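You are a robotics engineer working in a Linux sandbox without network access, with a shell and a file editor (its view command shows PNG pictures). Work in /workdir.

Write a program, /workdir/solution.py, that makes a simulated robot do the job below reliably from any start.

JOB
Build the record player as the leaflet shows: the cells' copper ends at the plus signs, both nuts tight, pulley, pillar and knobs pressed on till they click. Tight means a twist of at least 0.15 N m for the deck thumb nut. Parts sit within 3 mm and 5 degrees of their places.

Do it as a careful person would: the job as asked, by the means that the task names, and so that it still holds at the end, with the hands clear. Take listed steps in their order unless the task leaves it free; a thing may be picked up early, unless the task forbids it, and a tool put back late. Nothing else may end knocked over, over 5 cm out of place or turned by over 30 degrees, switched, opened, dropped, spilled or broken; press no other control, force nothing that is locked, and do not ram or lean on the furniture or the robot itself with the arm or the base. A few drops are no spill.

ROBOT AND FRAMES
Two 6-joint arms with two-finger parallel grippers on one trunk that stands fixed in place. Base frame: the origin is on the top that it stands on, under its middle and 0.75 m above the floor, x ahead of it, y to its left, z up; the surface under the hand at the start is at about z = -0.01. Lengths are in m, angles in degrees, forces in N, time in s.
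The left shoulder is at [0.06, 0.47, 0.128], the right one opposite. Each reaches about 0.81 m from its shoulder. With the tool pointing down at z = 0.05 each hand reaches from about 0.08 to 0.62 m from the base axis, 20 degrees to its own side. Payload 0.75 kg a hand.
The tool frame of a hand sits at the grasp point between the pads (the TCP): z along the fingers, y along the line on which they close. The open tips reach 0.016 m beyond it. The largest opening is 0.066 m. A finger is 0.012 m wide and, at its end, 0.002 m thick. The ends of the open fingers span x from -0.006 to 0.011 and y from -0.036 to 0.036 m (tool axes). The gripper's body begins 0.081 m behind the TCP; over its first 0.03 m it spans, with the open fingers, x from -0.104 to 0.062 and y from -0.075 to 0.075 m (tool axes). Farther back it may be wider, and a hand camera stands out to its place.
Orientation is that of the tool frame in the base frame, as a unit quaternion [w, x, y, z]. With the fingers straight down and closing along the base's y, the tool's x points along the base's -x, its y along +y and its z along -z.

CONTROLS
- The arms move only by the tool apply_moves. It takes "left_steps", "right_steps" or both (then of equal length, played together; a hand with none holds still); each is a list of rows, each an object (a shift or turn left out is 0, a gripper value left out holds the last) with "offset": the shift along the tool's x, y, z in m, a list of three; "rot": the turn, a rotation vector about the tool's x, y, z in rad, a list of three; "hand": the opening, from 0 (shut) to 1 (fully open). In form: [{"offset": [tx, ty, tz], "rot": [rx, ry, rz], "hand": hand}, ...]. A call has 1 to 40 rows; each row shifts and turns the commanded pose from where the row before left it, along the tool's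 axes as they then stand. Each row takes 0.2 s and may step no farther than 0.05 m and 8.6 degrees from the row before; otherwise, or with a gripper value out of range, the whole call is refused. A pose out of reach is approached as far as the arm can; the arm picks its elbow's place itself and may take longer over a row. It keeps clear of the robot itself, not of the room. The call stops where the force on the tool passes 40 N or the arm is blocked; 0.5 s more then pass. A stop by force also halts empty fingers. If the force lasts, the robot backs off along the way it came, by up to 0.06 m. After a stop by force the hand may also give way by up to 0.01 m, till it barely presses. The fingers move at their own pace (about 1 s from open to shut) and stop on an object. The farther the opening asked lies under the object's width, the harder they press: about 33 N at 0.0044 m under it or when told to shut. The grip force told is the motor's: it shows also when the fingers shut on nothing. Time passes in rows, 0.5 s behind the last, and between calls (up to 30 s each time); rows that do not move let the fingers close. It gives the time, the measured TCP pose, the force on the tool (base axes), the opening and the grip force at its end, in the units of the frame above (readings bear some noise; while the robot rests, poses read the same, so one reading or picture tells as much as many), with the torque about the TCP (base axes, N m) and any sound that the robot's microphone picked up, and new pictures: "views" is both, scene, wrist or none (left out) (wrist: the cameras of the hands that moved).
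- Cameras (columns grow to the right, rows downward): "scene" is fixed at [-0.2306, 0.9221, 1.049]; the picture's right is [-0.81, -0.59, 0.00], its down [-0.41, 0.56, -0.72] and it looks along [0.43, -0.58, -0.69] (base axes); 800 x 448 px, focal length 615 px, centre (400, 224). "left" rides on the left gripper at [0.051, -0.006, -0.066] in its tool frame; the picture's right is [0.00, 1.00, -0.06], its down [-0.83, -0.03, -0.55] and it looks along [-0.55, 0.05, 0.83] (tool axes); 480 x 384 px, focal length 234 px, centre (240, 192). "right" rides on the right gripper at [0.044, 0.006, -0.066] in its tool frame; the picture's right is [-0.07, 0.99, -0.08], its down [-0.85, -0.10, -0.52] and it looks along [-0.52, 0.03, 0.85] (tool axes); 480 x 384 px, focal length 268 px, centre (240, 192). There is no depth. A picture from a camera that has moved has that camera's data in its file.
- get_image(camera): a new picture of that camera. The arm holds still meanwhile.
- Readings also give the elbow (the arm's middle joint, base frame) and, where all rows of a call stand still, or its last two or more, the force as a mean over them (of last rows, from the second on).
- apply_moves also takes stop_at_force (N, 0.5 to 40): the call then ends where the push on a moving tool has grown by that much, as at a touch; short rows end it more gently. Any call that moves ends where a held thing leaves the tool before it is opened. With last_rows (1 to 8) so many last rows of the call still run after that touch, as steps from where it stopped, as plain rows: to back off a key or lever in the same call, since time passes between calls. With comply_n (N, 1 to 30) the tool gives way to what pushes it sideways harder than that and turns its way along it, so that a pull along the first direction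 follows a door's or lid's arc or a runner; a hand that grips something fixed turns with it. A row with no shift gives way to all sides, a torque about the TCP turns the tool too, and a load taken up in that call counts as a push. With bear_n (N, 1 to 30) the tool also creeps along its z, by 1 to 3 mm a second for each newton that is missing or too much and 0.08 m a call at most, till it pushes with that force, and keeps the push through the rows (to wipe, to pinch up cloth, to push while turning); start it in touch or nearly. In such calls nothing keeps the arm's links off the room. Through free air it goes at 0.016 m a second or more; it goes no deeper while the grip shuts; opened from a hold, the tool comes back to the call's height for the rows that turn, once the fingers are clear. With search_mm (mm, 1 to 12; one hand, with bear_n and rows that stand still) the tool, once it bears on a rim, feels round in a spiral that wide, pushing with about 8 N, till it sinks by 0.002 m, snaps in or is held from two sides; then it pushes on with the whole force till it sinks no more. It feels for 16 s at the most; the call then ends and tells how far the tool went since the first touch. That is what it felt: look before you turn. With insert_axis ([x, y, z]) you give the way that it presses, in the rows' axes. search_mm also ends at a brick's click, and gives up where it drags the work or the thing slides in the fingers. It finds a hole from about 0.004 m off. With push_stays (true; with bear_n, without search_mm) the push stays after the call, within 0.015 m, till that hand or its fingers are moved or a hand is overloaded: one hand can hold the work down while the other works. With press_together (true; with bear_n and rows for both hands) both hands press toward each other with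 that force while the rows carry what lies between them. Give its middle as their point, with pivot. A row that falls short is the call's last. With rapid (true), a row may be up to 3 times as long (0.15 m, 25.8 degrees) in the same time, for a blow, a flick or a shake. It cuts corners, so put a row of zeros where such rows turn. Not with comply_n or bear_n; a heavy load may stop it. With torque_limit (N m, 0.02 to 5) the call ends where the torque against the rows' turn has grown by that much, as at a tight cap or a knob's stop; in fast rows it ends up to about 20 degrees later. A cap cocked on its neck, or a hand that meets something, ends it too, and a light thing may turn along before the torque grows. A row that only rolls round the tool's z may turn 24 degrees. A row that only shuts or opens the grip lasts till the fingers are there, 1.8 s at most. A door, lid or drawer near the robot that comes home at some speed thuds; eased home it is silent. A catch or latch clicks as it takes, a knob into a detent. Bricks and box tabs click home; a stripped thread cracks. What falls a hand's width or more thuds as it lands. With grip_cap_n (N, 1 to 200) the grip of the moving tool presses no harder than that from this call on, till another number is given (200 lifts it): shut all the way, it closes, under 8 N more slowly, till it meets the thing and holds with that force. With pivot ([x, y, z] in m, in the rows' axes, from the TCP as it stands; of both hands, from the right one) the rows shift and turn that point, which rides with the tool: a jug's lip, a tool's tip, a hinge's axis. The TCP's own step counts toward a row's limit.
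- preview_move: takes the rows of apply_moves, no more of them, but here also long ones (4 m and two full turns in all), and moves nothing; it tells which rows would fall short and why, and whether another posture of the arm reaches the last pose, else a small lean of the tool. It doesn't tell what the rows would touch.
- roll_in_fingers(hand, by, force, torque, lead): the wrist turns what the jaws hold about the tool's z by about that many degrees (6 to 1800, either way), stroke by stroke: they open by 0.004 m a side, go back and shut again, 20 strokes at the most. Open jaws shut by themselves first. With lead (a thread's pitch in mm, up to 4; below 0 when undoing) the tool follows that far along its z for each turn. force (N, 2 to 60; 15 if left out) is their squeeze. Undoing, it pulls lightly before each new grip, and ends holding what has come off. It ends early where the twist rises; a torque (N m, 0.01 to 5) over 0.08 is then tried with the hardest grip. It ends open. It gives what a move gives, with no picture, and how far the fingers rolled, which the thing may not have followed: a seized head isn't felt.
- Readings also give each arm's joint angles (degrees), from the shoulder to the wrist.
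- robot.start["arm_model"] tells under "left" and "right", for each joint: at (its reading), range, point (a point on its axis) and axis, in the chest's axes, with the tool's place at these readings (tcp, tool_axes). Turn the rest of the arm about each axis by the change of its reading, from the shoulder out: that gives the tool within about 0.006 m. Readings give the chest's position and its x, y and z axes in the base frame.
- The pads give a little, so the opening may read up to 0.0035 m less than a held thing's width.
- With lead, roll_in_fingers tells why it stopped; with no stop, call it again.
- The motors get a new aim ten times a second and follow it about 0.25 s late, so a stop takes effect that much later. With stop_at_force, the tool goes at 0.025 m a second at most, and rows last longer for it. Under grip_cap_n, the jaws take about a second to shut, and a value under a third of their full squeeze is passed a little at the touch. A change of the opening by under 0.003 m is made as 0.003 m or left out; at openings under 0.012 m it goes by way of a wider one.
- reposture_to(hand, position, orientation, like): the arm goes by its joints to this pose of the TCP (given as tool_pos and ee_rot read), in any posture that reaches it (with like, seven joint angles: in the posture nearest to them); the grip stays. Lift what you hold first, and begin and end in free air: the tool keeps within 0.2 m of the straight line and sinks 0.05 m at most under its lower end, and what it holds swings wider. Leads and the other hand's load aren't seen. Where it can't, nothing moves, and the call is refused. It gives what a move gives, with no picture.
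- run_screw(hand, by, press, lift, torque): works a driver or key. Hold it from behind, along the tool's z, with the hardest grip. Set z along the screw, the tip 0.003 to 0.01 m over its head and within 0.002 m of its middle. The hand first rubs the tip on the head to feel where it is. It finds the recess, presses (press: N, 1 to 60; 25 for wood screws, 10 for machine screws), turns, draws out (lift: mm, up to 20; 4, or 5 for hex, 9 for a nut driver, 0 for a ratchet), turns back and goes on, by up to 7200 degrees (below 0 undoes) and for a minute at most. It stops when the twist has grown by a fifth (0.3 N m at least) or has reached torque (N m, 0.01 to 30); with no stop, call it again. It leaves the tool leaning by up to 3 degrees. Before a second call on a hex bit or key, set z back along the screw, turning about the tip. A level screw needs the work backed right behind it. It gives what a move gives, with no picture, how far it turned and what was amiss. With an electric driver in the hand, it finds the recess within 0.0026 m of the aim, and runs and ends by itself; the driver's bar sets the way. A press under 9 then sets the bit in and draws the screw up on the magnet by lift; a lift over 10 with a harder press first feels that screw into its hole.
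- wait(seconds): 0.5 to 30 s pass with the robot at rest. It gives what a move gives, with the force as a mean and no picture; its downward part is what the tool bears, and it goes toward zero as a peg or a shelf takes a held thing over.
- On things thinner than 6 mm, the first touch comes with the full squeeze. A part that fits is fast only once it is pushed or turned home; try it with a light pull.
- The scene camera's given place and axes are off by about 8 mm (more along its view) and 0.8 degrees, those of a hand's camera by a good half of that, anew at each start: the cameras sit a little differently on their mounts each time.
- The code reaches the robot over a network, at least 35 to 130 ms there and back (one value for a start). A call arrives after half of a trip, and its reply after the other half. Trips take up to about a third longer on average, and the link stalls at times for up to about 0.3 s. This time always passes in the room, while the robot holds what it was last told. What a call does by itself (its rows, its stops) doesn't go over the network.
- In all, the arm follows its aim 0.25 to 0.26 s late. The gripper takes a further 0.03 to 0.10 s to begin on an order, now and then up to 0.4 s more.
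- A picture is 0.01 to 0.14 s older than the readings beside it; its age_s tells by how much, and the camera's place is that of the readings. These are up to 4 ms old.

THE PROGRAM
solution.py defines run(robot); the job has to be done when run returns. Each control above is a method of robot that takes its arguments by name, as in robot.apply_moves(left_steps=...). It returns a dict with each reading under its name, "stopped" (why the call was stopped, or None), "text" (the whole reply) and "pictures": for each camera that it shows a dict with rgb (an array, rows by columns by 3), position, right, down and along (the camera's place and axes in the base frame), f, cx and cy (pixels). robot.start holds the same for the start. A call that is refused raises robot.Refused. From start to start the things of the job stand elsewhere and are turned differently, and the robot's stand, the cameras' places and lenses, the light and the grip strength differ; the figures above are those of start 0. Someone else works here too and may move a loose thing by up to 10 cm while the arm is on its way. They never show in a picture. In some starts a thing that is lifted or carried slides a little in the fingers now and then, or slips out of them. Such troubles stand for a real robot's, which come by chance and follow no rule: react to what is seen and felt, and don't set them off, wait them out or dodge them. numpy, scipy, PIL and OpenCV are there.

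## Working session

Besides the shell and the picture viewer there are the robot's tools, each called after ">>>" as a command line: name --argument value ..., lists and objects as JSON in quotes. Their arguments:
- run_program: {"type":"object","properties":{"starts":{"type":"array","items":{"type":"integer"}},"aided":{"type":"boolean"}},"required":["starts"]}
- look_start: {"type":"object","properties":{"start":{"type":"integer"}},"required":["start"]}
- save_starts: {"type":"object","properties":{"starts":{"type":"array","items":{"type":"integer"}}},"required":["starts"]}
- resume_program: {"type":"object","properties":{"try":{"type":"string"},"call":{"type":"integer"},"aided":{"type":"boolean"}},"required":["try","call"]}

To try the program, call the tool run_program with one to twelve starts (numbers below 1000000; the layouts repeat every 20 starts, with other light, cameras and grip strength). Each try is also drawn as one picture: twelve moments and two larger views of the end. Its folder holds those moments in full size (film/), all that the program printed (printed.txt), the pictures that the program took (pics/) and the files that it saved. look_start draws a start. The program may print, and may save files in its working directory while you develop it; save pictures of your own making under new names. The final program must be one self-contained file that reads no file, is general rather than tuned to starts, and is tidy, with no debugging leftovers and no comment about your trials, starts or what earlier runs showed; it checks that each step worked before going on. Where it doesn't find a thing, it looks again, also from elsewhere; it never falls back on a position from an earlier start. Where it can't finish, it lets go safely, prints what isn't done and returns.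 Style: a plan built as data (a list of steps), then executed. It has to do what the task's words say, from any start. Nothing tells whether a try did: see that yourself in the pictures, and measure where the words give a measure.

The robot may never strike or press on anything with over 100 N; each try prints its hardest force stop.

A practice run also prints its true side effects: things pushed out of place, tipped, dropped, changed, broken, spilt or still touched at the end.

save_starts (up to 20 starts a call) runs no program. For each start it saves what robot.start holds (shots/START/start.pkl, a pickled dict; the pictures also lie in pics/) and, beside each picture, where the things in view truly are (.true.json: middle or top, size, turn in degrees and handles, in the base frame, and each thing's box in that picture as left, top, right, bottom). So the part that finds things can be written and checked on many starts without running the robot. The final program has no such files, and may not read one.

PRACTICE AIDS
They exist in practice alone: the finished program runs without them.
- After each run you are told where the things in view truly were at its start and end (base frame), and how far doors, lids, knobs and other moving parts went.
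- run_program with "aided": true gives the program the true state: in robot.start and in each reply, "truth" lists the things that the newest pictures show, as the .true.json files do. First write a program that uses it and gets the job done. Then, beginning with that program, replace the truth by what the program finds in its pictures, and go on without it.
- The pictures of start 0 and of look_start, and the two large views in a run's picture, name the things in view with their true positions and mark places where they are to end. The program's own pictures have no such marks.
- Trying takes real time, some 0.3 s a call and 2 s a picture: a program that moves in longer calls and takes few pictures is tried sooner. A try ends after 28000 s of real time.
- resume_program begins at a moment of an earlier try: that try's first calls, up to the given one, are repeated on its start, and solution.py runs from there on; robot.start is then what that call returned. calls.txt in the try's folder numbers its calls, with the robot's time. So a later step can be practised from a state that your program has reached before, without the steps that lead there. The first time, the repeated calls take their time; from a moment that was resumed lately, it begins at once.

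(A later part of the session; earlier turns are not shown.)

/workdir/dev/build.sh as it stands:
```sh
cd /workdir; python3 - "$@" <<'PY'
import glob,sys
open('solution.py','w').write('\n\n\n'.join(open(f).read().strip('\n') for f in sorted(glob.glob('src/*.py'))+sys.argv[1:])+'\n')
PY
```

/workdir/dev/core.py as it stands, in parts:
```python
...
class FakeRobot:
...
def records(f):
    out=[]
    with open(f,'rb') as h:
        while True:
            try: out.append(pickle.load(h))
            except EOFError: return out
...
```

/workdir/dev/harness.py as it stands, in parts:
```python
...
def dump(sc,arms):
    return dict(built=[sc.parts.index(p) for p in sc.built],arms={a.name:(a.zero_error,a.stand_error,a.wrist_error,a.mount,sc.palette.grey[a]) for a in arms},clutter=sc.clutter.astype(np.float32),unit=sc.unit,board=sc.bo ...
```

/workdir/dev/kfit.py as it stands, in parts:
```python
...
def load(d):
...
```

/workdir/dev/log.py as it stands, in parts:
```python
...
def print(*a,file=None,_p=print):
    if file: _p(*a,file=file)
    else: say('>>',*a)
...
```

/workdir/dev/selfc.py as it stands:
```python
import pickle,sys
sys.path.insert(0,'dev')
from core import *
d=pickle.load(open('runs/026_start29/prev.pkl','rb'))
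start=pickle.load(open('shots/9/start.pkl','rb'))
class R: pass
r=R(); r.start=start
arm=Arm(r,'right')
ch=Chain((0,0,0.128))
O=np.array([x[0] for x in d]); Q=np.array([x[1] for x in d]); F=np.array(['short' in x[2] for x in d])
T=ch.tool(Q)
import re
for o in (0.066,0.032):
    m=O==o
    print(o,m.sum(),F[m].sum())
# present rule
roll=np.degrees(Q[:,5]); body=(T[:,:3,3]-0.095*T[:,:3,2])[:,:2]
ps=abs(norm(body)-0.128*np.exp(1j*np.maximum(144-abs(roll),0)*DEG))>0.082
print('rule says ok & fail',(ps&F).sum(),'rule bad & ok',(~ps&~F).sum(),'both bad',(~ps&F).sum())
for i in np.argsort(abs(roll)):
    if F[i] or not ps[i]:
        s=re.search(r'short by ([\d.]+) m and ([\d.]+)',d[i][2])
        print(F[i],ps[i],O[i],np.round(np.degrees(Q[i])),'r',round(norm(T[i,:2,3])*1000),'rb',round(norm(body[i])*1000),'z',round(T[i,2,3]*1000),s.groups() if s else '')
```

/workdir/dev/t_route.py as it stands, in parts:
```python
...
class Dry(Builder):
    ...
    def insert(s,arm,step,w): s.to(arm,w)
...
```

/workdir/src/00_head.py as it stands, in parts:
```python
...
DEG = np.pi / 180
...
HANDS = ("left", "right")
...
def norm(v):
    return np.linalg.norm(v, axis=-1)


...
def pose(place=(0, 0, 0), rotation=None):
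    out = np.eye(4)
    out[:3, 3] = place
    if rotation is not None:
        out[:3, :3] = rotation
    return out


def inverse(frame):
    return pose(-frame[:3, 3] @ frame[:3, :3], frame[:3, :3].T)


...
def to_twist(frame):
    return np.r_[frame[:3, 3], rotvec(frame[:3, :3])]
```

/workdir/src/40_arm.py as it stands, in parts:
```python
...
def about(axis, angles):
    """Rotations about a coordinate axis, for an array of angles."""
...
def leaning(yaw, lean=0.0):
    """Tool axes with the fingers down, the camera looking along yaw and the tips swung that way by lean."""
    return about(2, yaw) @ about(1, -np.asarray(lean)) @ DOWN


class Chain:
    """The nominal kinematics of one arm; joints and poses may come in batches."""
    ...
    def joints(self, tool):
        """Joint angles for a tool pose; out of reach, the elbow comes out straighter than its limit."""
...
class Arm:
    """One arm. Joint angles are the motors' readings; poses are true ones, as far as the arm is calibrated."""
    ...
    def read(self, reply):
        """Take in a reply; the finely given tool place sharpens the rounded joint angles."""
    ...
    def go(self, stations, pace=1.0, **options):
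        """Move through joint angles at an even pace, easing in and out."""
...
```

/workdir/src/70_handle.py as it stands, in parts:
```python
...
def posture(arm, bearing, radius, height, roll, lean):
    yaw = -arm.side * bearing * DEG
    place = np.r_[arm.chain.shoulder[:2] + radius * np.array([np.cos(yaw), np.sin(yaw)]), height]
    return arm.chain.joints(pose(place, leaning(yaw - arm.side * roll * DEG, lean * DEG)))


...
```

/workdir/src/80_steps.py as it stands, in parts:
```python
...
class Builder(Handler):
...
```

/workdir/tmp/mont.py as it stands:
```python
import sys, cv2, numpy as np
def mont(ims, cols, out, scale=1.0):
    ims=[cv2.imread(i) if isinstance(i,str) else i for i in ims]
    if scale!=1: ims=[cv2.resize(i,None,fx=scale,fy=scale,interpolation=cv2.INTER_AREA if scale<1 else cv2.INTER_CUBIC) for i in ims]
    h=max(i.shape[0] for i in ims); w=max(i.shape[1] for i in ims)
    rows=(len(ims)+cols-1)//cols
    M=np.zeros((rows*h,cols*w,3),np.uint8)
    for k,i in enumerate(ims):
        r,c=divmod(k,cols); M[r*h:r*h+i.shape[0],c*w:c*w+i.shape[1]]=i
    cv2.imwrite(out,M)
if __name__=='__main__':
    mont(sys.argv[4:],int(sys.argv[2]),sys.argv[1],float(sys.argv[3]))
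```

```bash
cd /workdir && cat > dev/selfc3.py <<'E'
exec(open('dev/selfc.py').read().split("# present rule")[0])
from scipy.optimize import minimize
short=np.array([float(re.search(r'short by ([\d.]+) m',x[2]).group(1)) if f else 0 for x,f in zip(d,F)])
def pts(x,y,z): return [np.einsum('nij,nj->ni',T[:,:3,:3],np.c_[x+0*O,s*(O/2+y),z+0*O])+T[:,:3,3] for s in (1,-1)]
def m1(p):
    x,y,z,R,cx,cy,cz=p
    return np.min([norm(P-(cx,cy,cz))-R for P in pts(x,y,z)],0)
def m2(p):
    x,y,z,R,cx,cy,cz,x2,y2,z2,R2=p
    return np.minimum(m1(p[:7]),m1((x2,y2,z2,R2,cx,cy,cz)))
rng=np.random.default_rng(0)
for model,p0 in ((m1,[0,10,-20,130,0,0,50]),(m2,[0,0,0,125,0,0,50,5,10,-50,140])):
    best=None
    for k in range(8):
        r_=minimize(lambda p:np.logaddexp(0,model(p/1000)*np.where(F,1,-1)/0.001).sum(),np.array(p0)+rng.normal(size=len(p0))*8,method='Powell')
        if best is None or r_.fun<best.fun: best=r_
    print(best.x.round(1),best.fun); g=model(best.x/1000); print(((g<0)!=F).sum())
    for i in np.where((g<0)!=F)[0]: print(F[i],O[i],np.round(np.degrees(Q[i])),round(g[i]*1000,1),short[i])
E
python3 dev/selfc3.py
```

```text
0.066 261 59
0.032 230 37
[  3.4   2.5 -29.  130.    9.3   6.   43.2] 109.8574313099372
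22
False 0.066 [ 72.  -6. 146.  12.  61.  25.] -0.2 0.0
False 0.066 [  7. -43. 148.   6.  82. 100.] -7.5 0.0
True 0.066 [  4. -10. 140.  -2.  80. -28.] 10.0 0.004
False 0.066 [ 37. -15. 153.  -2.  54. 159.] -2.2 0.0
True 0.066 [  92.    1.  139.    3.   88. -166.] 1.8 0.009
False 0.066 [ 95.  11. 140. -19.  72. -35.] -4.6 0.0
True 0.066 [  54.  -11.  140.   -2.   79. -129.] 12.7 0.006
False 0.066 [ 55. -40. 156.  18.  56.  49.] -5.3 0.0
True 0.066 [ 14.  -2. 136.  -2.  89.  49.] 13.1 0.009
False 0.066 [ 15. -17. 141. -10.  89. -37.] -2.1 0.0
False 0.066 [ 55. -36. 146.   2.  82. -53.] -0.9 0.0
False 0.066 [ 10. -26. 146.   7.  84. 136.] -0.3 0.0
False 0.066 [  95.   -2.  146.    1.   68. -160.] -5.9 0.0
True 0.032 [ 80. -42. 160.  19.  52. 115.] 17.7 0.006
False 0.032 [ 43. -27. 145.  -8.  87. -57.] -3.3 0.0
True 0.032 [ 31. -20. 152.   9.  54. -67.] 4.6 0.007
False 0.032 [ 83.   4. 142.  -5.  75.  -5.] -5.2 0.0
True 0.032 [ 58.   2. 138.   5.  88.  12.] 1.1 0.023
True 0.032 [ 43. -42. 151.  -5.  71. 144.] 0.3 0.009
True 0.032 [ 88. -44. 150.   3.  78. 114.] 0.2 0.008
True 0.032 [ 34. -19. 154.   3.  51. -45.] 1.1 0.011
True 0.032 [ 88. -23. 154.   9.  55.  78.] 0.3 0.005
[ 10.8 -17.8  23.9  91.   10.5   8.3  46.7   2.1   6.1 -35.3 127.8] 90.12290179094998
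19
False 0.066 [  7. -43. 148.   6.  82. 100.] -5.3 0.0
True 0.066 [  4. -10. 140.  -2.  80. -28.] 11.1 0.004
False 0.066 [ 37. -15. 153.  -2.  54. 159.] -3.0 0.0
True 0.066 [  92.    1.  139.    3.   88. -166.] 0.8 0.009
False 0.066 [ 95.  11. 140. -19.  72. -35.] -3.2 0.0
True 0.066 [  54.  -11.  140.   -2.   79. -129.] 14.4 0.006
False 0.066 [ 55. -40. 156.  18.  56.  49.] -8.9 0.0
True 0.066 [ 14.  -2. 136.  -2.  89.  49.] 1.1 0.009
False 0.066 [ 15. -17. 141. -10.  89. -37.] -2.2 0.0
False 0.066 [ 55. -36. 146.   2.  82. -53.] -5.1 0.0
False 0.066 [  95.   -2.  146.    1.   68. -160.] -4.3 0.0
True 0.032 [ 80. -42. 160.  19.  52. 115.] 14.4 0.006
False 0.032 [ 43. -27. 145.  -8.  87. -57.] -0.9 0.0
True 0.032 [ 31. -20. 152.   9.  54. -67.] 3.5 0.007
False 0.032 [ 83.   4. 142.  -5.  75.  -5.] -0.2 0.0
True 0.032 [ 88. -44. 150.   3.  78. 114.] 1.0 0.008
False 0.032 [  5. -43. 156.  10.  57. -72.] -0.6 0.0
True 0.032 [ 34. -19. 154.   3.  51. -45.] 0.6 0.011
True 0.032 [ 36.  -2. 140.   0.  80. 110.] 1.2 0.015
```

```bash
cd /workdir && cat > body.py <<'E'
def run(robot):
    b=Builder(robot); arm=b.arms[1]; rng=np.random.default_rng(1); out=[]
    for opening in (0.066,0.032):
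        arm.go([posture(arm,30,0.26,0.12,0,0)],opening=opening,rest=3)
        for k in range(130):
            bearing,z,lean=rng.uniform(0,100),rng.uniform(0.005,0.11),rng.uniform(-40,15)
            roll=rng.uniform(-170,170) if k%2 else rng.choice([rng.uniform(-25,25),rng.uniform(150,170),rng.uniform(-170,-150)])
            yaw=bearing*DEG
            def tool(r):
                return pose(np.r_[arm.chain.shoulder[:2]+r*np.array([np.cos(yaw),np.sin(yaw)]),z],leaning(yaw,lean*DEG)@about(2,roll*DEG))
            lo,hi=0.08,0.208; why=''
            for _ in range(7):
                r=(lo+hi)/2; q=arm.chain.joints(tool(r))
                P=arm.chain.tool(np.vstack([np.linspace(arm.aim,np.r_[arm.aim[:5],q[5]],4),np.linspace(np.r_[arm.aim[:5],q[5]],q,4)[1:]]))
                rows=[dict(offset=s[:3].tolist(),rot=s[3:].tolist()) for s in (to_twist(inverse(a)@c) for a,c in zip(P,P[1:]))]
                rep=robot.preview_move(right_steps=rows)
                if 'short' in rep['text']: lo=r; why=rep['text']
                else: hi=r
            out.append((opening,arm.chain.joints(tool((lo+hi)/2)),(bearing,z,lean,roll,(lo+hi)/2),why))
    pickle.dump(out,open('prev.pkl','wb')); print(len(out))
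E
bash dev/build.sh dev/harness.py body.py
```

```text
(no output)
```

>>> run_program --starts '[29]' --aided true

```text
start 29: the program ran to its end; ended at 251 s after 1824 calls; force stops 0; side effects: none; picture: runs/027_start29/film.png
truly, at the start (base frame, m): record player case middle [0.37, -0.013, 0.04], turned -105.0 degrees; turntable motor middle [0.153, -0.147, 0.035], turned -103.0 degrees; small loudspeaker middle [0.033, -0.327, 0.012], turned -42.0 degrees; baby cell middle [0.194, 0.133, 0.022], turned -78.0 degrees; baby cell middle [0.108, 0.073, 0.011], turned 109.0 degrees; deck plate middle [0.392, 0.294, 0.034], turned 165.0 degrees; idler wheel middle [0.219, -0.216, 0.015], turned -103.0 degrees; turntable platter middle [0.333, -0.243, 0.022], turned -109.0 degrees; tone arm middle [0.244, 0.012, 0.019], turned 167.0 degrees; counterweight middle [0.201, 0.021, 0.019], turned 36.0 degrees; deck thumb nut middle [0.226, -0.382, 0.016], turned 179.0 degrees; deck thumb nut middle [0.357, -0.38, 0.016], turned 0.0 degrees; motor pulley middle [0.229, -0.155, 0.016], turned -103.0 degrees; tone arm pillar middle [0.204, -0.281, 0.032], turned -103.0 degrees; push-on control cap middle [0.169, -0.395, 0.006], turned -24.0 degrees; push-on control cap middle [0.368, -0.441, 0.006], turned -114.0 degrees
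truly, at the end (base frame, m): record player case middle [0.37, -0.013, 0.04], turned -105.0 degrees; turntable motor middle [0.153, -0.147, 0.035], turned -103.0 degrees; small loudspeaker middle [0.033, -0.327, 0.012], turned -42.0 degrees; baby cell middle [0.194, 0.133, 0.022], turned -78.0 degrees; baby cell middle [0.108, 0.073, 0.011], turned 109.0 degrees; deck plate middle [0.392, 0.294, 0.034], turned 165.0 degrees; idler wheel middle [0.219, -0.216, 0.015], turned -103.0 degrees; turntable platter middle [0.333, -0.243, 0.022], turned -109.0 degrees; tone arm middle [0.244, 0.012, 0.019], turned 167.0 degrees; counterweight middle [0.201, 0.021, 0.019], turned 36.0 degrees; deck thumb nut middle [0.226, -0.382, 0.016], turned 179.0 degrees; deck thumb nut middle [0.357, -0.38, 0.016], turned 0.0 degrees; motor pulley middle [0.229, -0.155, 0.016], turned -103.0 degrees; tone arm pillar middle [0.204, -0.281, 0.032], turned -103.0 degrees; push-on control cap middle [0.169, -0.395, 0.006], turned -24.0 degrees; push-on control cap middle [0.368, -0.441, 0.006], turned -114.0 degrees
260
```

```bash
cd /workdir && cat > dev/selfc4.py <<'E'
import pickle,sys,re
sys.path.insert(0,'dev')
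from core import *
from scipy.optimize import least_squares
d=[x for x in pickle.load(open('runs/027_start29/prev.pkl','rb')) if "robot's body" in x[3]]
print(len(d))
ch=Chain((0,0,0.128))
O=np.array([x[0] for x in d]); Q=np.array([x[1] for x in d]); A=np.array([x[2] for x in d])
T=ch.tool(Q)
if __name__=='__main__':
  for i in np.lexsort((A[:,1],O)):
    if O[i]<.04 and (abs(A[i,3])<25 or abs(A[i,3])>150): print(O[i],np.round(A[i]*(1,1000,1,1,1000)),np.round(np.degrees(Q[i])))
E
python3 dev/selfc4.py
```

```text
256
0.032 [ 38.   8. -32. -10. 118.] [ 38.   0. 147.  -0.  66. -10.]
0.032 [  52.    8.  -32. -160.  124.] [  52.    1.  146.   -0.   65. -160.]
0.032 [   4.    9.  -38. -164.  116.] [   4.    4.  144.    0.   69. -164.]
0.032 [  3.  10. -27.  20. 122.] [  3.  -4. 148.   0.  63.  20.]
0.032 [ 15.  12.  -3.  21. 140.] [ 15. -22. 159.   0.  46.  21.]
0.032 [ 92.  12. -31. 161. 122.] [ 92.  -1. 146.   0.  66. 161.]
0.032 [ 75.  13. -32. 164. 113.] [ 75.  -2. 147.  -0.  67. 164.]
0.032 [ 47.  14.  -9.  -9. 132.] [ 47. -19. 156.  -0.  52.  -9.]
0.032 [  60.   16.  -31. -157.  124.] [  60.   -2.  146.   -0.   67. -157.]
0.032 [   4.   16.  -11. -155.  140.] [   4.  -16.  153.    0.   54. -155.]
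0.032 [ 37.  19. -15. 162. 132.] [ 37. -15. 152.   0.  57. 162.]
0.032 [  4.  19.   4.   5. 142.] [  4. -30. 162.   0.  44.   5.]
0.032 [ 86.  20.   7.  -3. 172.] [ 86. -25. 158.   0.  39.  -3.]
0.032 [ 91.  20.  14. 168. 196.] [ 91. -23. 158.  -0.  31. 168.]
0.032 [ 55.  24. -35. 163. 115.] [ 55.  -2. 145.   0.  72. 163.]
0.032 [ 82.  25.  10.  24. 169.] [ 82. -29. 160.  -0.  39.  24.]
0.032 [  96.   25.  -23. -152.  120.] [  96.  -12.  150.    0.   64. -152.]
0.032 [  15.   26.   -4. -163.  136.] [  15.  -25.  157.    0.   53. -163.]
0.032 [ 42.  26. -23.  -2. 124.] [ 42. -11. 149.  -0.  65.  -2.]
0.032 [  40.   27.  -17. -168.  128.] [  40.  -16.  151.    0.   61. -168.]
0.032 [ 66.  29. -14. -25. 128.] [ 66. -18. 153.  -0.  60. -25.]
0.032 [  94.   30.  -13. -168.  120.] [  94.  -21.  154.   -0.   60. -168.]
0.032 [ 82.  30.   4.   7. 138.] [ 82. -33. 161.  -0.  49.   7.]
0.032 [  20.   33.    9. -161.  172.] [  20.  -29.  158.   -0.   42. -161.]
0.032 [ 30.  33. -22.  -5. 128.] [ 30. -13. 149.   0.  66.  -5.]
0.032 [ 56.  38.  14. 168. 184.] [ 56. -31. 159.   0.  38. 168.]
0.032 [  22.   40.  -33. -163.  124.] [  22.   -5.  143.    0.   75. -163.]
0.032 [ 87.  40. -11.  14. 122.] [ 87. -25. 154.  -0.  62.  14.]
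0.032 [  24.   40.   -8. -161.  134.] [  24.  -25.  153.    0.   59. -161.]
0.032 [ 54.  44.   1. -18. 134.] [ 54. -34. 158.  -0.  55. -18.]
0.032 [ 79.  46.   7. 157. 148.] [ 79. -36. 159.   0.  50. 157.]
0.032 [  30.   46.  -31. -153.  132.] [  30.   -7.  142.    0.   75. -153.]
0.032 [ 60.  47.  10. -24. 144.] [ 60. -40. 161.   0.  50. -24.]
0.032 [ 73.  50. -25. 169. 112.] [ 73. -16. 148.  -0.  73. 169.]
0.032 [ 81.  50.   2. -13. 138.] [ 81. -36. 157.   0.  56. -13.]
0.032 [ 11.  52. -34. 162. 128.] [ 11.  -6. 141.  -0.  78. 162.]
0.032 [ 80.  54. -25. 158. 122.] [ 80. -14. 146.   0.  74. 158.]
0.032 [  33.   54.  -14. -169.  126.] [  33.  -24.  151.   -0.   67. -169.]
0.032 [  76.   54.   13. -161.  152.] [  76.  -42.  160.   -0.   49. -161.]
0.032 [ 72.  57.  -3.  22. 134.] [ 72. -33. 154.  -0.  61.  22.]
0.032 [ 17.  57.  -4.   4. 126.] [ 17. -34. 155.   0.  63.   4.]
0.032 [ 90.  57.  -8. 150. 138.] [ 90. -27. 151.   0.  64. 150.]
0.032 [  64.   64.   -3. -162.  132.] [  64.  -35.  154.   -0.   64. -162.]
0.032 [  53.   64.  -28. -163.  128.] [  53.  -13.  143.    0.   78. -163.]
0.032 [  11.   64.   12. -164.  152.] [  11.  -42.  158.   -0.   53. -164.]
0.032 [  35.   66.   -4. -159.  134.] [  35.  -33.  152.    0.   65. -159.]
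0.032 [ 79.  69. -28.  15. 122.] [ 79. -14. 143.   0.  79.  15.]
0.032 [  85.   69.   14. -169.  156.] [  85.  -44.  158.    0.   52. -169.]
0.032 [ 93.  70. -16. 157. 130.] [ 93. -24. 147.   0.  73. 157.]
0.032 [  5.  70.  -5. 170. 126.] [  5. -35. 152.  -0.  68. 170.]
0.032 [  31.   71.  -21. -161.  128.] [  31.  -20.  145.    0.   76. -161.]
0.032 [   2.   72.  -22. -161.  124.] [   2.  -20.  145.    0.   77. -161.]
0.032 [ 54.  72.   5. 163. 134.] [ 54. -43. 156.   0.  62. 163.]
0.032 [ 95.  72. -13. -18. 130.] [ 95. -26. 148.  -0.  72. -18.]
0.032 [ 67.  74. -40.   4. 128.] [ 67.  -5. 137.  -0.  87.   4.]
0.032 [  54.   74.  -34. -154.  132.] [  54.   -9.  139.   -0.   84. -154.]
0.032 [   0.   74.  -31. -151.  128.] [   0.  -12.  141.   -0.   82. -151.]
0.032 [ 42.  75. -37. 169. 126.] [ 42.  -8. 139.   0.  85. 169.]
0.032 [  27.   75.   11. -155.  143.] [  27.  -46.  157.   -0.   58. -155.]
0.032 [  48.   76.    4. -158.  132.] [  48.  -42.  155.   -0.   64. -158.]
0.032 [ 55.  82.  -2.  16. 130.] [ 55. -38. 151.   0.  69.  16.]
0.032 [ 15.  84.  -8.  14. 122.] [ 15. -35. 150.  -0.  73.  14.]
0.032 [ 73.  85.  -1.  19. 124.] [ 73. -41. 152.  -0.  70.  19.]
0.032 [ 56.  86. -24. 162. 120.] [ 56. -21. 143.  -0.  82. 162.]
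0.032 [ 75.  87. -39. 152. 120.] [ 75.  -8. 138.  -0.  89. 152.]
0.032 [ 56.  89.  -4. 155. 116.] [ 56. -41. 151.   0.  73. 155.]
0.032 [ 23.  92.  -6.   4. 126.] [ 23. -36. 149.  -0.  74.   4.]
0.032 [ 97.  93. -39. 162. 128.] [ 97.  -8. 136.  -0.  91. 162.]
0.032 [  5.  93.   1. 150. 122.] [  5. -44. 152.   0.  71. 150.]
0.032 [ 86.  97. -29. 164. 122.] [ 86. -18. 140.  -0.  87. 164.]
0.032 [  24.   99.  -36. -166.  118.] [  24.  -13.  138.   -0.   91. -166.]
0.032 [ 88.  99.  14. 159. 132.] [ 88. -55. 156.  -0.  65. 159.]
0.032 [ 48. 102. -26. 170. 111.] [ 48. -23. 142.  -0.  87. 170.]
0.032 [  8. 103.  12.  -5. 115.] [  8. -59. 156.  -0.  71.  -5.]
0.032 [  83.  105.    5. -155.  102.] [  83.  -56.  154.    0.   77. -155.]
0.032 [ 75. 106. -27.  23. 105.] [ 75. -24. 142.  -0.  89.  23.]
0.032 [ 74. 106.  -2.  20. 104.] [ 74. -47. 151.  -0.  79.  20.]
0.032 [ 87. 106. -10.  23. 107.] [ 87. -39. 147.   0.  81.  23.]
0.032 [ 48. 106.   1. -14.  94.] [ 48. -54. 153.  -0.  80. -14.]
```

```bash
cd /workdir && cat > dev/selfc5.py <<'E'
import sys; sys.path.insert(0,'dev')
from selfc4 import *
def pts(x,y,z): return [np.einsum('nij,nj->ni',T[:,:3,:3],np.c_[x+0*O,s*(O/2+y),z+0*O])+T[:,:3,3] for s in (1,-1)]
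def cyl(P,R,top):
    g=np.c_[norm(P[:,:2])-R,P[:,2]-top]; return norm(np.maximum(g,0))+np.minimum(g.max(1),0)
def m1(p):
    x,y,z,R,top,th=p
    return np.min([cyl(P,R,top) for P in pts(x,y,z)],0)-th
def m2(p):
    return np.minimum(m1(p[:6]),m1((*p[6:9],*p[3:5],p[9])))
ok=A[:,2]<5
rng=np.random.default_rng(0)
for model,p0 in ((m1,[0,10,-20,90,70,30]),(m2,[0,0,0,90,70,30,5,10,-50,45])):
    best=min((least_squares(lambda p:model(p/1000)[ok]*1000,np.array(p0)+rng.normal(size=len(p0))*8,loss='soft_l1',f_scale=3) for _ in range(20)),key=lambda r:r.cost)
    g=model(best.x/1000)*1000
    print(best.x.round(1),np.percentile(g[ok],(0,5,25,50,75,95,100)).round(1),np.percentile(g[~ok],(0,5,25,50,75,95,100)).round(1))
for i in np.argsort(A[:,0]):
    if abs(g[i])>7: print(O[i],np.round(A[i]*(1,1000,1,1,1000)),np.round(np.degrees(Q[i])),g[i].round())
E
python3 dev/selfc5.py
```

```text
256
[  1.9   4.3 -18.6  93.   88.   37.9] [-16.6  -9.5  -4.6   0.3   4.2  10.6  20.2] [-19.9 -14.9  -1.8   8.5  23.5  47.4  60. ]
[  2.8  -0.8   4.3 102.6  82.2  18.2   0.5   7.2 -49.1  35.7] [-15.1  -9.   -3.4   0.1   3.4   6.5  10. ] [-8.5 -3.1  1.3  5.2 14.  31.1 43.8]
0.032 [   4.    9.  -38. -164.  116.] [   4.    4.  144.    0.   69. -164.] -7.0
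0.032 [  11.   64.   12. -164.  152.] [  11.  -42.  158.   -0.   53. -164.] 11.0
0.032 [  20.   33.    9. -161.  172.] [  20.  -29.  158.   -0.   42. -161.] 20.0
0.032 [  27.   75.   11. -155.  143.] [  27.  -46.  157.   -0.   58. -155.] 10.0
0.032 [ 28.  16.   0. -54. 166.] [ 28. -20. 155.   0.  44. -54.] 9.0
0.066 [ 30.  23. -13. -42. 159.] [ 30. -12. 148.   0.  57. -42.] 9.0
0.066 [ 34.  19. -19. -55. 160.] [ 34.  -6. 145.   0.  60. -55.] 8.0
0.032 [  35.   66.   -4. -159.  134.] [  35.  -33.  152.    0.   65. -159.] 9.0
0.032 [ 38.   8. -32. -10. 118.] [ 38.   0. 147.  -0.  66. -10.] -8.0
0.066 [ 46.  12.  -5. 120. 174.] [ 46. -13. 151.   0.  47. 120.] 7.0
0.066 [ 47.  15.  -5.  40. 166.] [ 47. -15. 152.  -0.  48.  40.] 10.0
0.066 [ 47.  34. -40.  50. 150.] [ 47.   6. 135.   0.  79.  50.] 8.0
0.032 [ 48.  25.   7. 131. 170.] [ 48. -26. 158.   0.  41. 131.] 10.0
0.032 [  48.   76.    4. -158.  132.] [  48.  -42.  155.   -0.   64. -158.] 10.0
0.032 [  49.   79.    8. -134.  142.] [  49.  -44.  155.   -0.   61. -134.] 11.0
0.066 [ 50.   9. -34.   8. 118.] [ 50.   2. 146.  -0.  67.   8.] -7.0
0.066 [ 50.   7. -13. 160. 126.] [ 50. -15. 156.   0.  52. 160.] -9.0
0.066 [ 52.  37. -18. 150. 128.] [ 52. -17. 150.   0.  65. 150.] -8.0
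0.066 [ 54.  52.  13. 166. 160.] [ 54. -39. 159.  -0.  47. 166.] 11.0
0.066 [ 54.  27.   3. -11. 132.] [ 54. -33. 161.  -0.  49. -11.] -11.0
0.032 [ 54.  72.   5. 163. 134.] [ 54. -43. 156.   0.  62. 163.] 9.0
0.066 [ 54.  50. -33. 158. 118.] [ 54.  -8. 144.  -0.  77. 158.] -9.0
0.032 [ 54.  44.   1. -18. 134.] [ 54. -34. 158.  -0.  55. -18.] -8.0
0.066 [ 55.  64. -13. -26. 126.] [ 55. -27. 150.  -0.  69. -26.] -8.0
0.032 [ 55.  24. -35. 163. 115.] [ 55.  -2. 145.   0.  72. 163.] -8.0
0.032 [ 56.  38.  14. 168. 184.] [ 56. -31. 159.   0.  38. 168.] 31.0
0.066 [  59.    8.   -3. -152.  157.] [  59.  -17.  156.    0.   44. -152.] 8.0
0.032 [ 60.  47.  10. -24. 144.] [ 60. -40. 161.   0.  50. -24.] -9.0
0.066 [ 64.  10. -36. -21. 115.] [ 64.   3. 145.  -0.  69. -21.] -15.0
0.066 [ 66.  31.   2. -98. 166.] [ 66. -24. 155.   0.  47. -98.] -13.0
0.032 [ 72.  29. -14. -52. 134.] [ 72. -17. 151.   0.  60. -52.] -9.0
0.032 [ 73.  50. -25. 169. 112.] [ 73. -16. 148.  -0.  73. 169.] -9.0
0.066 [ 75.  18.   4. 154. 163.] [ 75. -24. 158.  -0.  42. 154.] 9.0
0.032 [ 75.  13. -32. 164. 113.] [ 75.  -2. 147.  -0.  67. 164.] -10.0
0.032 [ 76.  10.  12. -99. 196.] [ 76. -20. 158.   0.  29. -99.] 25.0
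0.032 [ 82.  25.  10.  24. 169.] [ 82. -29. 160.  -0.  39.  24.] 14.0
0.032 [ 83.  35. -27.  47. 124.] [ 83.  -9. 147.   0.  70.  47.] -11.0
0.066 [ 83.  12.   5. -17. 167.] [ 83. -22. 159.  -0.  38. -17.] 17.0
0.032 [  85.   69.   14. -169.  156.] [  85.  -44.  158.    0.   52. -169.] 17.0
0.032 [ 86.  20.   7.  -3. 172.] [ 86. -25. 158.   0.  39.  -3.] 27.0
0.032 [ 87.  40. -11.  14. 122.] [ 87. -25. 154.  -0.  62.  14.] -10.0
0.032 [ 88.  99.  14. 159. 132.] [ 88. -55. 156.  -0.  65. 159.] 14.0
0.066 [  89.   34.   14. -166.  190.] [  89.  -28.  158.    0.   36. -166.] 36.0
0.032 [ 91.  20.  14. 168. 196.] [ 91. -23. 158.  -0.  31. 168.] 44.0
0.066 [  92.   77.  -12. -166.  113.] [  92.  -32.  150.   -0.   74. -166.] -9.0
0.066 [  93.   22.    5. -164.  172.] [  93.  -23.  157.    0.   41. -164.] 24.0
0.032 [  94.   30.  -13. -168.  120.] [  94.  -21.  154.   -0.   60. -168.] -9.0
0.066 [  95.   73.   -8. -166.  112.] [  95.  -36.  153.   -0.   71. -166.] -9.0
0.032 [  96.   25.  -23. -152.  120.] [  96.  -12.  150.    0.   64. -152.] -7.0
0.066 [  98.    5.  -20. -150.  126.] [  98.   -9.  152.   -0.   57. -150.] -10.0
```

```bash
cd /workdir && grep -n -i "force\|reach" runs/025_start29/out.txt | cut -c1-260 | head -30; cat dev/mv.py
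```

```text
3:   TEXT right hand out of reach, approached as far as the arm can: row 13 (row 13: the arm would meet the robot's body; short by 0.002 m and 5.0 degrees)
4:>> speaker in its ring: out of the right arm's reach; looking again
670:>> first knob pressed on: out of the right arm's reach; looking again
674:>> first knob pressed on: out of the right arm's reach; looking again
677:>> first knob pressed on: out of the right arm's reach; looking again
679:>> first knob pressed on: out of the right arm's reach; looking again
682:>> first knob pressed on: out of the right arm's reach; looking again
686:>> first knob pressed on: out of the right arm's reach; looking again
689:>> first knob pressed on: out of the right arm's reach; looking again
691:>> first knob pressed on: out of the right arm's reach; looking again
695:>> first knob pressed on: out of the right arm's reach; looking again
698:>> first knob pressed on: out of the right arm's reach; looking again
704:   TEXT stopped in row 3 (right hand): the force on the tool passed its limit at 48 N (the readings are from after the stop)
705:>> first knob pressed on: stopped in row 3 (right hand): the force on the tool passed its limit at 48 N (the readings are from after the stop); the commanded pose is now the measured one; looking again
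708:>> first knob pressed on: out of the right arm's reach; looking again
712:>> first knob pressed on: out of the right arm's reach; looking again
715:>> first knob pressed on: out of the right arm's reach; looking again
exec(open('/workdir/dev/core.py').read())
r=sys.argv[1].split('/'); M=records(f'/workdir/runs/{r[0]}_start{r[1]}/moves.pkl')
rb=FakeRobot(int(r[1])%20); A={h:Arm(rb,h) for h in HANDS}
if len(sys.argv)>2:
    for i in range(int(sys.argv[2]),int(sys.argv[3])):
        n,q0,a0,aims,q,F,T,o,s,k=M[i]
        a=A[n]; aim=aims[-1] if len(aims) else a0
        print(i,n[0],len(aims),'q',np.round(q/DEG,1),'aim-q',np.round((aim+a.sag(q)-q)/DEG,1),'p',np.round(a.chain.tool(q)[:3,3]/MM,1),'F',np.round(F),'%.1f'%(o/MM))
else:
    for i,(n,q0,a0,aims,q,F,T,o,s,k) in enumerate(M):
        aim=aims[-1] if len(aims) else a0; d=(aim+A[n].sag(q)-q)/DEG
        if abs(d[:5]).max()>2.5: print(i,n[0],np.round(d,1),end='; ')
```

```bash
cd /workdir && sed -n 696,707p runs/025_start29/out.txt | cut -c1-300; cat dev/log.py | head -120; ls runs/025_start29/film
```

```text
  measure deck  0.62 moved [-0.0 0.2 -0.1] tilt 0 pic 176
  measure knob  0.40 moved [0.1 -0.9 0.1] tilt 0 pic 178
>> first knob pressed on: out of the right arm's reach; looking again
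  measure deck  0.63 moved [-0.3 -0.1 0.1] tilt 0 pic 180
  find_again knob True moved [0.5 1.5 0.6] pic 184
  measure knob  0.50 moved [-0.7 -0.6 -0.9] tilt 0 pic 186
    follow [0.4 0.2 -0.1] 0.71 pic 187
   TEXT stops so far: 1, the hardest at 48 N
   TEXT stopped in row 3 (right hand): the force on the tool passed its limit at 48 N (the readings are from after the stop)
>> first knob pressed on: stopped in row 3 (right hand): the force on the tool passed its limit at 48 N (the readings are from after the stop); the commanded pose is now the measured one; looking again
  measure deck  0.63 moved [-0.0 -0.0 -0.0] tilt 0 pic 189
  measure knob  0.42 moved [-0.2 -1.2 0.4] tilt 0 pic 191
CTX=dict(ref=None,tag='',n=0,t=0,b=None,pic=-1)
def mm(v): return '['+' '.join('%.1f'%x for x in np.ravel(v)/MM)+']'
def nn(v): return '['+' '.join('%.1f'%x for x in np.ravel(v))+']'
class Tap:
    def __init__(s,r): s.r=r; s.start=r.start; s.Refused=r.Refused
    def __getattr__(s,k):
        def f(**a):
            CTX['n']+=1; rep=getattr(s.r,k)(**a); CTX['t']=rep.get('t',CTX['t'])
            if rep.get('truth'): CTX['truth']=rep['truth']
            if k!='get_image':
                odd=[l for l in rep['text'].splitlines() if not l.startswith(('left_','right_','left joints','right joints','chest','t:','truth','{','Moved','Done','moved'))and l.strip()]
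                for l in odd:
                    key=''.join(c for c in l if not c.isdigit())
                    if 'heard' in l.lower() or 'click' in l or rep['stopped'] or key not in CTX: say('   TEXT',l.replace('; the commanded pose is now the measured one','')[:200]); CTX[key]=1
            return rep
        return f
def wrapm(cls,name,after=None,before=None):
    old=getattr(cls,name)
    def f(*a,**k):
        s=None
        try: s=before(*a,**k) if before else None
        except Exception as e: say('HOOK',name,repr(e))
        r=old(*a,**k)
        try: after and after(s,r,*a,**k)
        except Exception as e: say('HOOK',name,repr(e))
        return r
    setattr(cls,name,f)
_fit=fit_shape
def fit_shape(*a,**k):
    CTX['fit']=r=_fit(*a,**k); CTX['best']=max(CTX.get('best',0),r.support); return r
_rec=recognise
def recognise(*a,**k):
    r=_rec(*a,**k); CTX['score']=r[0]; return r
def _pic(s,v,arm):
    b=CTX['b']; CTX['pic']+=1
    keep(CTX['tag'],v,joints=v.joints,held=arm.held and arm.held.kind.name,grip=arm.grip,truth=CTX.get('truth'),unit=b.scene and b.scene.unit,parts=b.scene and [(p.kind.name,p.pose) for p in b.scene.parts])
wrapm(Arm,'picture',_pic)
def _nudge(s,r,arm,aims,force):
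    if CTX['ref'] is not None: say('      c',mm(arm.tool[:3,3]-CTX['ref'][:3,3]),('+' if np.ndim(aims)==1 else '')+'%.0f'%norm(force),'%.0f'%arm.force[2])
wrapm(Arm,'nudge',_nudge)
def _b(self,arm,mouth,*a): CTX['ref']=mouth; CTX['pecks']=0
wrapm(Arm,'advance',lambda s,r,*a:CTX.update(pecks=CTX.get('pecks',0)+1))
wrapm(Builder,'feel_in',lambda s,r,self,arm,mouth,*a:say('  IN' if r else '  NOT IN','pecks',CTX['pecks'],'at',mm(arm.tool[:3,3]-mouth[:3,3]),'lean %.0f'%(angle(mouth[:3,2],-EZ)/DEG)),_b)
wrapm(Builder,'bear_on',lambda s,r,self,arm,goal,way,limit:say('  bore',limit,'click' if r else '','went %.1f left %.1f F %.0f'%((arm.tool-s)[:3,3]@way/MM,(goal-arm.tool)[:3,3]@way/MM,-arm.force@way)),lambda self,arm,*a:(CTX.update(ref=arm.tool) if CTX['ref'] is None else 0,arm.tool)[1])
wrapm(Handler,'travel',None,lambda *a,**k:CTX.update(ref=None))
wrapm(Scene,'measure',lambda s,r,self,part,*a:say('  measure',part.kind.name,'' if r else 'FAILED','%.2f'%(CTX['best'] if part.kind in OUTLINES else CTX['score']),'moved',mm(part.middle-s),'tilt %.0f'%(angle(part.pose[:3,2],EZ)/DEG),'pic',CTX['pic']),lambda self,part,*a:(CTX.update(best=0),part.middle)[1])
wrapm(Scene,'find_again',lambda s,r,self,part,*a:say('  find_again',part.kind.name,r,'moved',mm(part.middle-s),'pic',CTX['pic']),lambda self,part,*a:part.middle)
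wrapm(Builder,'rise',lambda s,r,self,step,part:r is not None and (say('  rise %.1f'%(r/MM)),tell(self,part.kind.name)))
wrapm(Handler,'follow_up',lambda s,r,self,arm,part,*a:say('    follow',mm(part.middle-s),'%.2f'%CTX['fit'].support,'pic',CTX['pic']),lambda self,arm,part,*a:part.middle)
wrapm(Handler,'pick',lambda s,r,self,arm,part,hold,grip:say('  picked',arm.name,'lean %.0f'%(angle(arm.tool[:3,2],-EZ)/DEG),'off',mm((arm.grip@grip)[:3,3]),'w %.1f/%.1f %.0fN'%(arm.opening/MM,hold.width*self.scene.unit/MM,arm.squeeze)))
wrapm(Handler,'put_down',None,lambda self,arm,where:say('  put down at',mm(where[:3,3]),'tilt %.0f'%(angle(where[:3,2],EZ)/DEG)))
wrapm(Handler,'check_grip',lambda s,r,self,arm,view:say('    grip moved',mm(apply(arm.grip,np.multiply(arm.hold.middle,self.scene.unit))-apply(s,np.multiply(arm.hold.middle,self.scene.unit))),nn(rotvec(arm.grip[:3,:3]@s[:3,:3].T)/DEG),'pic',CTX['pic']),lambda self,arm,view:arm.grip)
wrapm(Scene,'sight',lambda s,r,self,th,views:say('    sight',th.kind.name,'%.2f'%CTX['fit'].support,mm(apply(th.pose@inverse(s)-np.eye(4),views[0].tool[:3,3]))),lambda self,th,views:th.pose)
def _step(self,step):
    CTX['tag']=step.what; say('STEP',PLAN.index(step),step.what,'call',CTX['n'],'t',CTX['t'],'real %d'%(time.time()-CTX.setdefault('t0',time.time())))
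    d=dump(self.scene,self.arms)
    if 'dumped' in CTX: del d['odds'],d['clutter']
    CTX['dumped']=1
    with open('states.pkl','ab') as f: pickle.dump(dict(d,step=PLAN.index(step),call=CTX['n']),f)
wrapm(Builder,'carry_out',None,_step)
_send2=Arm.send
def send(self,aims,*a,**k):
    try: _send2(self,aims,*a,**k)
    finally:
        if 'torque_limit' in k or CTX.get('tightening'): say('      n roll %.1f twist %.2f'%(self.joints[5]/DEG,self.twist),nn(self.force),'w%.1f %.0fN'%(self.opening/MM,self.squeeze),mm(apply(self.tool,BETWEEN_PADS)))
Arm.send=send
wrapm(Builder,'tighten',lambda s,r,self,arm,nut,last,idle,*a:(say('  tighten %.2f idle %.2f'%(r,idle),'after %.0f deg'%((arm.joints[5]-s)/DEG),'x %.1f w %.1f'%((apply(inverse(arm.tool),nut.middle)[0]-PAD_MIDDLE)/MM,arm.opening/MM)),CTX.update(tightening=0)),lambda self,arm,*a:(CTX.update(tightening=1),arm.joints[5])[1])
wrapm(Handler,'__init__',None,lambda self,r:CTX.update(b=self))
def print(*a,file=None,_p=print):
    if file: _p(*a,file=file)
    else: say('>>',*a)
def which_start(robot):
    return next(n for n in range(20) if np.allclose(pickle.load(open(f'/workdir/shots/{n}/start.pkl','rb'))['left_tool_pos'],robot.start['left_tool_pos'],atol=3e-4))
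def tell(b,name,arm=None):
    if arm: arm.picture()
    T=CTX.get('truth') or []; c=[t for t in T if 'case' in t['name']] or CTX.get('case'); CTX['case']=c
    for t in T:
        if t['name'].endswith({'knob':'cap','deck':'plate','idler':'wheel'}.get(name,name)) and c and norm(np.subtract(t['centre'],c[0]['centre']))<.16:
            M=inverse(pose(np.r_[c[0]['centre'][:2],c[0]['foot_top_z'][0]],turn(EZ*c[0]['yaw']*DEG)))
            say('  truth',name,nn(apply(M,t['centre'])/b.scene.unit),'tilt',t['tilt'],'yaw',t['yaw'],'case',c[0]['centre'][:2],c[0]['yaw'])
00_0s.png
01_48s.png
02_92s.png
03_161s.png
04_305s.png
05_478s.png
06_665s.png
07_910s.png
08_1123s.png
09_1383s.png
10_1622s.png
11_1917s.png
```

```bash
cd /workdir && python3 - <<'E'
exec(open('/workdir/dev/core.py').read())
M=records('/workdir/runs/025_start29/moves.pkl')
rb=FakeRobot(9); A={h:Arm(rb,h) for h in HANDS}
idx=[i for i,m in enumerate(M) if norm(m[5])>20 and i>len(M)-200]
print(idx,len(M))
for i in range(len(M)-75,len(M)-35):
    n,q0,a0,aims,q,F,T,o,s,k=M[i]; a=A[n]; t=a.chain.tool(q); aim=aims[-1] if len(aims) else a0
    r=norm((t[:3,3]-a.chain.shoulder)[:2])
    if r<.19:
        cam=(t@a.mount)[:3,3]
        print(i,len(aims),np.round(q/DEG,1),np.round((aim-q)/DEG,1),'r %.0f z %.0f'%(r*1000,t[2,3]*1000),'cam r %.0f z %.0f'%(norm((cam-a.chain.shoulder)[:2])*1000,cam[2]*1000),F,o)
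E
python3 dev/show.py 3 480 025/29:185 025/29:186 025/29:187 025/29:181 025/29:182 025/29:183
```

```text
[861, 862, 863] 887
812 16 [ -30.4   -3.   126.9   18.6  100.2 -155.3] [-0.1  0.1 -0.   0.1  0.3 -0.4] r 171 z 128 cam r 235 z 140 [2.  0.2 3. ] 0.0656
814 8 [ 46.3  -4.8 134.6  -8.9  82.8 169.1] [-0.3  0.  -0.1  0.1  0.2  0.6] r 162 z 74 cam r 235 z 106 [1.1 1.8 1.9] 0.0656
815 34 [ 29.5 -38.1 147.7  -0.1  73.4  29.1] [ 0.6  2.8  3.9  0.2 -6.8 -0. ] r 134 z 101 cam r 99 z 173 [ 1.9 -1.1  3.5] 0.0656
818 18 [ 35.   -1.9 131.6  -2.5  83.5  -4.2] [-0.3 -0.7  0.2 -0.  -0.1 -0.2] r 172 z 71 cam r 170 z 157 [ 3.2  3.1 -0.1] 0.0656
819 25 [  17.5   -4.9  134.5    7.    83.  -166.1] [-0.3 -0.7  0.2  0.   0.1 -0.6] r 160 z 73 cam r 234 z 106 [ 2.3  2.1 -0.9] 0.0656
820 40 [ 32.4 -21.8 151.2  -1.1  62.2  -7.3] [ 0.  -0.1 -0.   0.2  0.1 -0.2] r 136 z 43 cam r 103 z 121 [ 2.04 -0.39  2.89] 0.0305
821 5 [ 32.4 -19.3 152.3  -1.1  58.6  -7.2] [-0.5  0.2  0.4  0.2 -0.8 -1.1] r 136 z 31 cam r 104 z 109 [1.  0.9 2.9] 0.0305
822 3 [ 32.4 -18.9 152.5  -1.1  58.1  -7.2] [-0.5  1.2  0.9  0.2 -2.3 -1.3] r 136 z 29 cam r 104 z 107 [1.7 1.3 2.8] 0.0305
826 17 [ 32.2 -41.1 135.6  -0.3  89.4 -48.4] [-0.3  0.3 -0.2  0.1 -0.1 -0.4] r 133 z 170 cam r 112 z 243 [1.3 0.4 3.6] 0.0656
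827 22 [ -30.6   -2.8  127.    18.7  100.5 -156.2] [-0.  -0.1 -0.2  0.1  0.2 -0.1] r 170 z 128 cam r 235 z 140 [ 1.  -0.5  3.1] 0.0656
829 7 [  17.3   -4.8  134.6    6.7   83.1 -166.3] [ 0.3 -0.8  0.   0.2  0.   0.1] r 159 z 73 cam r 234 z 106 [ 5.2  0.4 -0.1] 0.0656
830 17 [  32.4   -7.7  137.7   -1.2   81.1 -131.2] [ 41.9  -8.4   8.4 -21.3  -4.8  96.3] r 146 z 69 cam r 213 z 114 [ 5.2  2.2 -1.2] 0.0656
833 16 [ 71.7 -13.3 142.  -18.8  76.8 -38.4] [ 2.6 -2.8  4.1 -3.7 -0.5  3.6] r 157 z 74 cam r 161 z 159 [ 2.7  4.5 -0.1] 0.0656
836 30 [ -3.9 -36.  135.7  11.5  91.4  54.6] [-0.3 -0.  -0.1  0.3  0.2 -0.6] r 136 z 163 cam r 134 z 244 [1.6 0.5 2.5] 0.0656
837 28 [ 71.5 -13.3 125.1 -16.   97.8 153.5] [ 0.  -0.  -0.1  0.1  0.2  0.2] r 180 z 156 cam r 242 z 188 [0.8 1.6 2.6] 0.0656
839 47 [ -30.2   -2.7  126.7   18.8  100.6 -156.1] [-0.3 -0.2  0.1  0.1  0.2 -0.1] r 171 z 129 cam r 236 z 140 [ 1.8 -0.6  3.1] 0.0656
840 14 [  17.5   -4.8  134.5    6.8   83.2 -166.1] [ 0.2 -0.3  0.2  0.1  0.  -0.6] r 159 z 73 cam r 234 z 106 [ 2.3 -0.1  3.3] 0.0656
841 22 [ 44.9  -3.  133.2  -7.5  82.4 -12. ] [ 0.1 -0.3 -0.8 -0.1  0.2  0.2] r 168 z 70 cam r 167 z 155 [-2.5 -2.9 -2. ] 0.0656
842 20 [ 35.8 -34.9 146.2  -3.1  75.7 -44. ] [  0.3   8.4   7.7  -0.3 -16.    1.4] r 133 z 101 cam r 115 z 177 [ 0.7 -0.3  3.6] 0.0305
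845 16 [ 46.3  -5.  134.5  -8.8  83.  169.6] [ 0.2 -0.7  0.1 -0.1  0.   0.1] r 162 z 74 cam r 235 z 107 [3.3 2.1 0.9] 0.0656
846 10 [ 72.    3.  135.8 -21.4  86.1 161.7] [ 0.2 -0.2  0.1 -0.2  0.4 -0.2] r 160 z 66 cam r 219 z 77 [0.3 1.4 1. ] 0.0656
847 24 [  9.3 -25.6 143.4  13.1  81.9  34.3] [  0.2   8.8   6.4   1.7 -14.8  -4.3] r 132 z 101 cam r 127 z 185 [0.6 1.4 3.5] 0.0305
851 22 [ -30.4   -3.   126.8   18.4  100.5 -155.8] [-0.4  0.  -0.1  0.1  0.3 -0.5] r 171 z 129 cam r 236 z 141 [2.4 0.1 3.4] 0.0656
```

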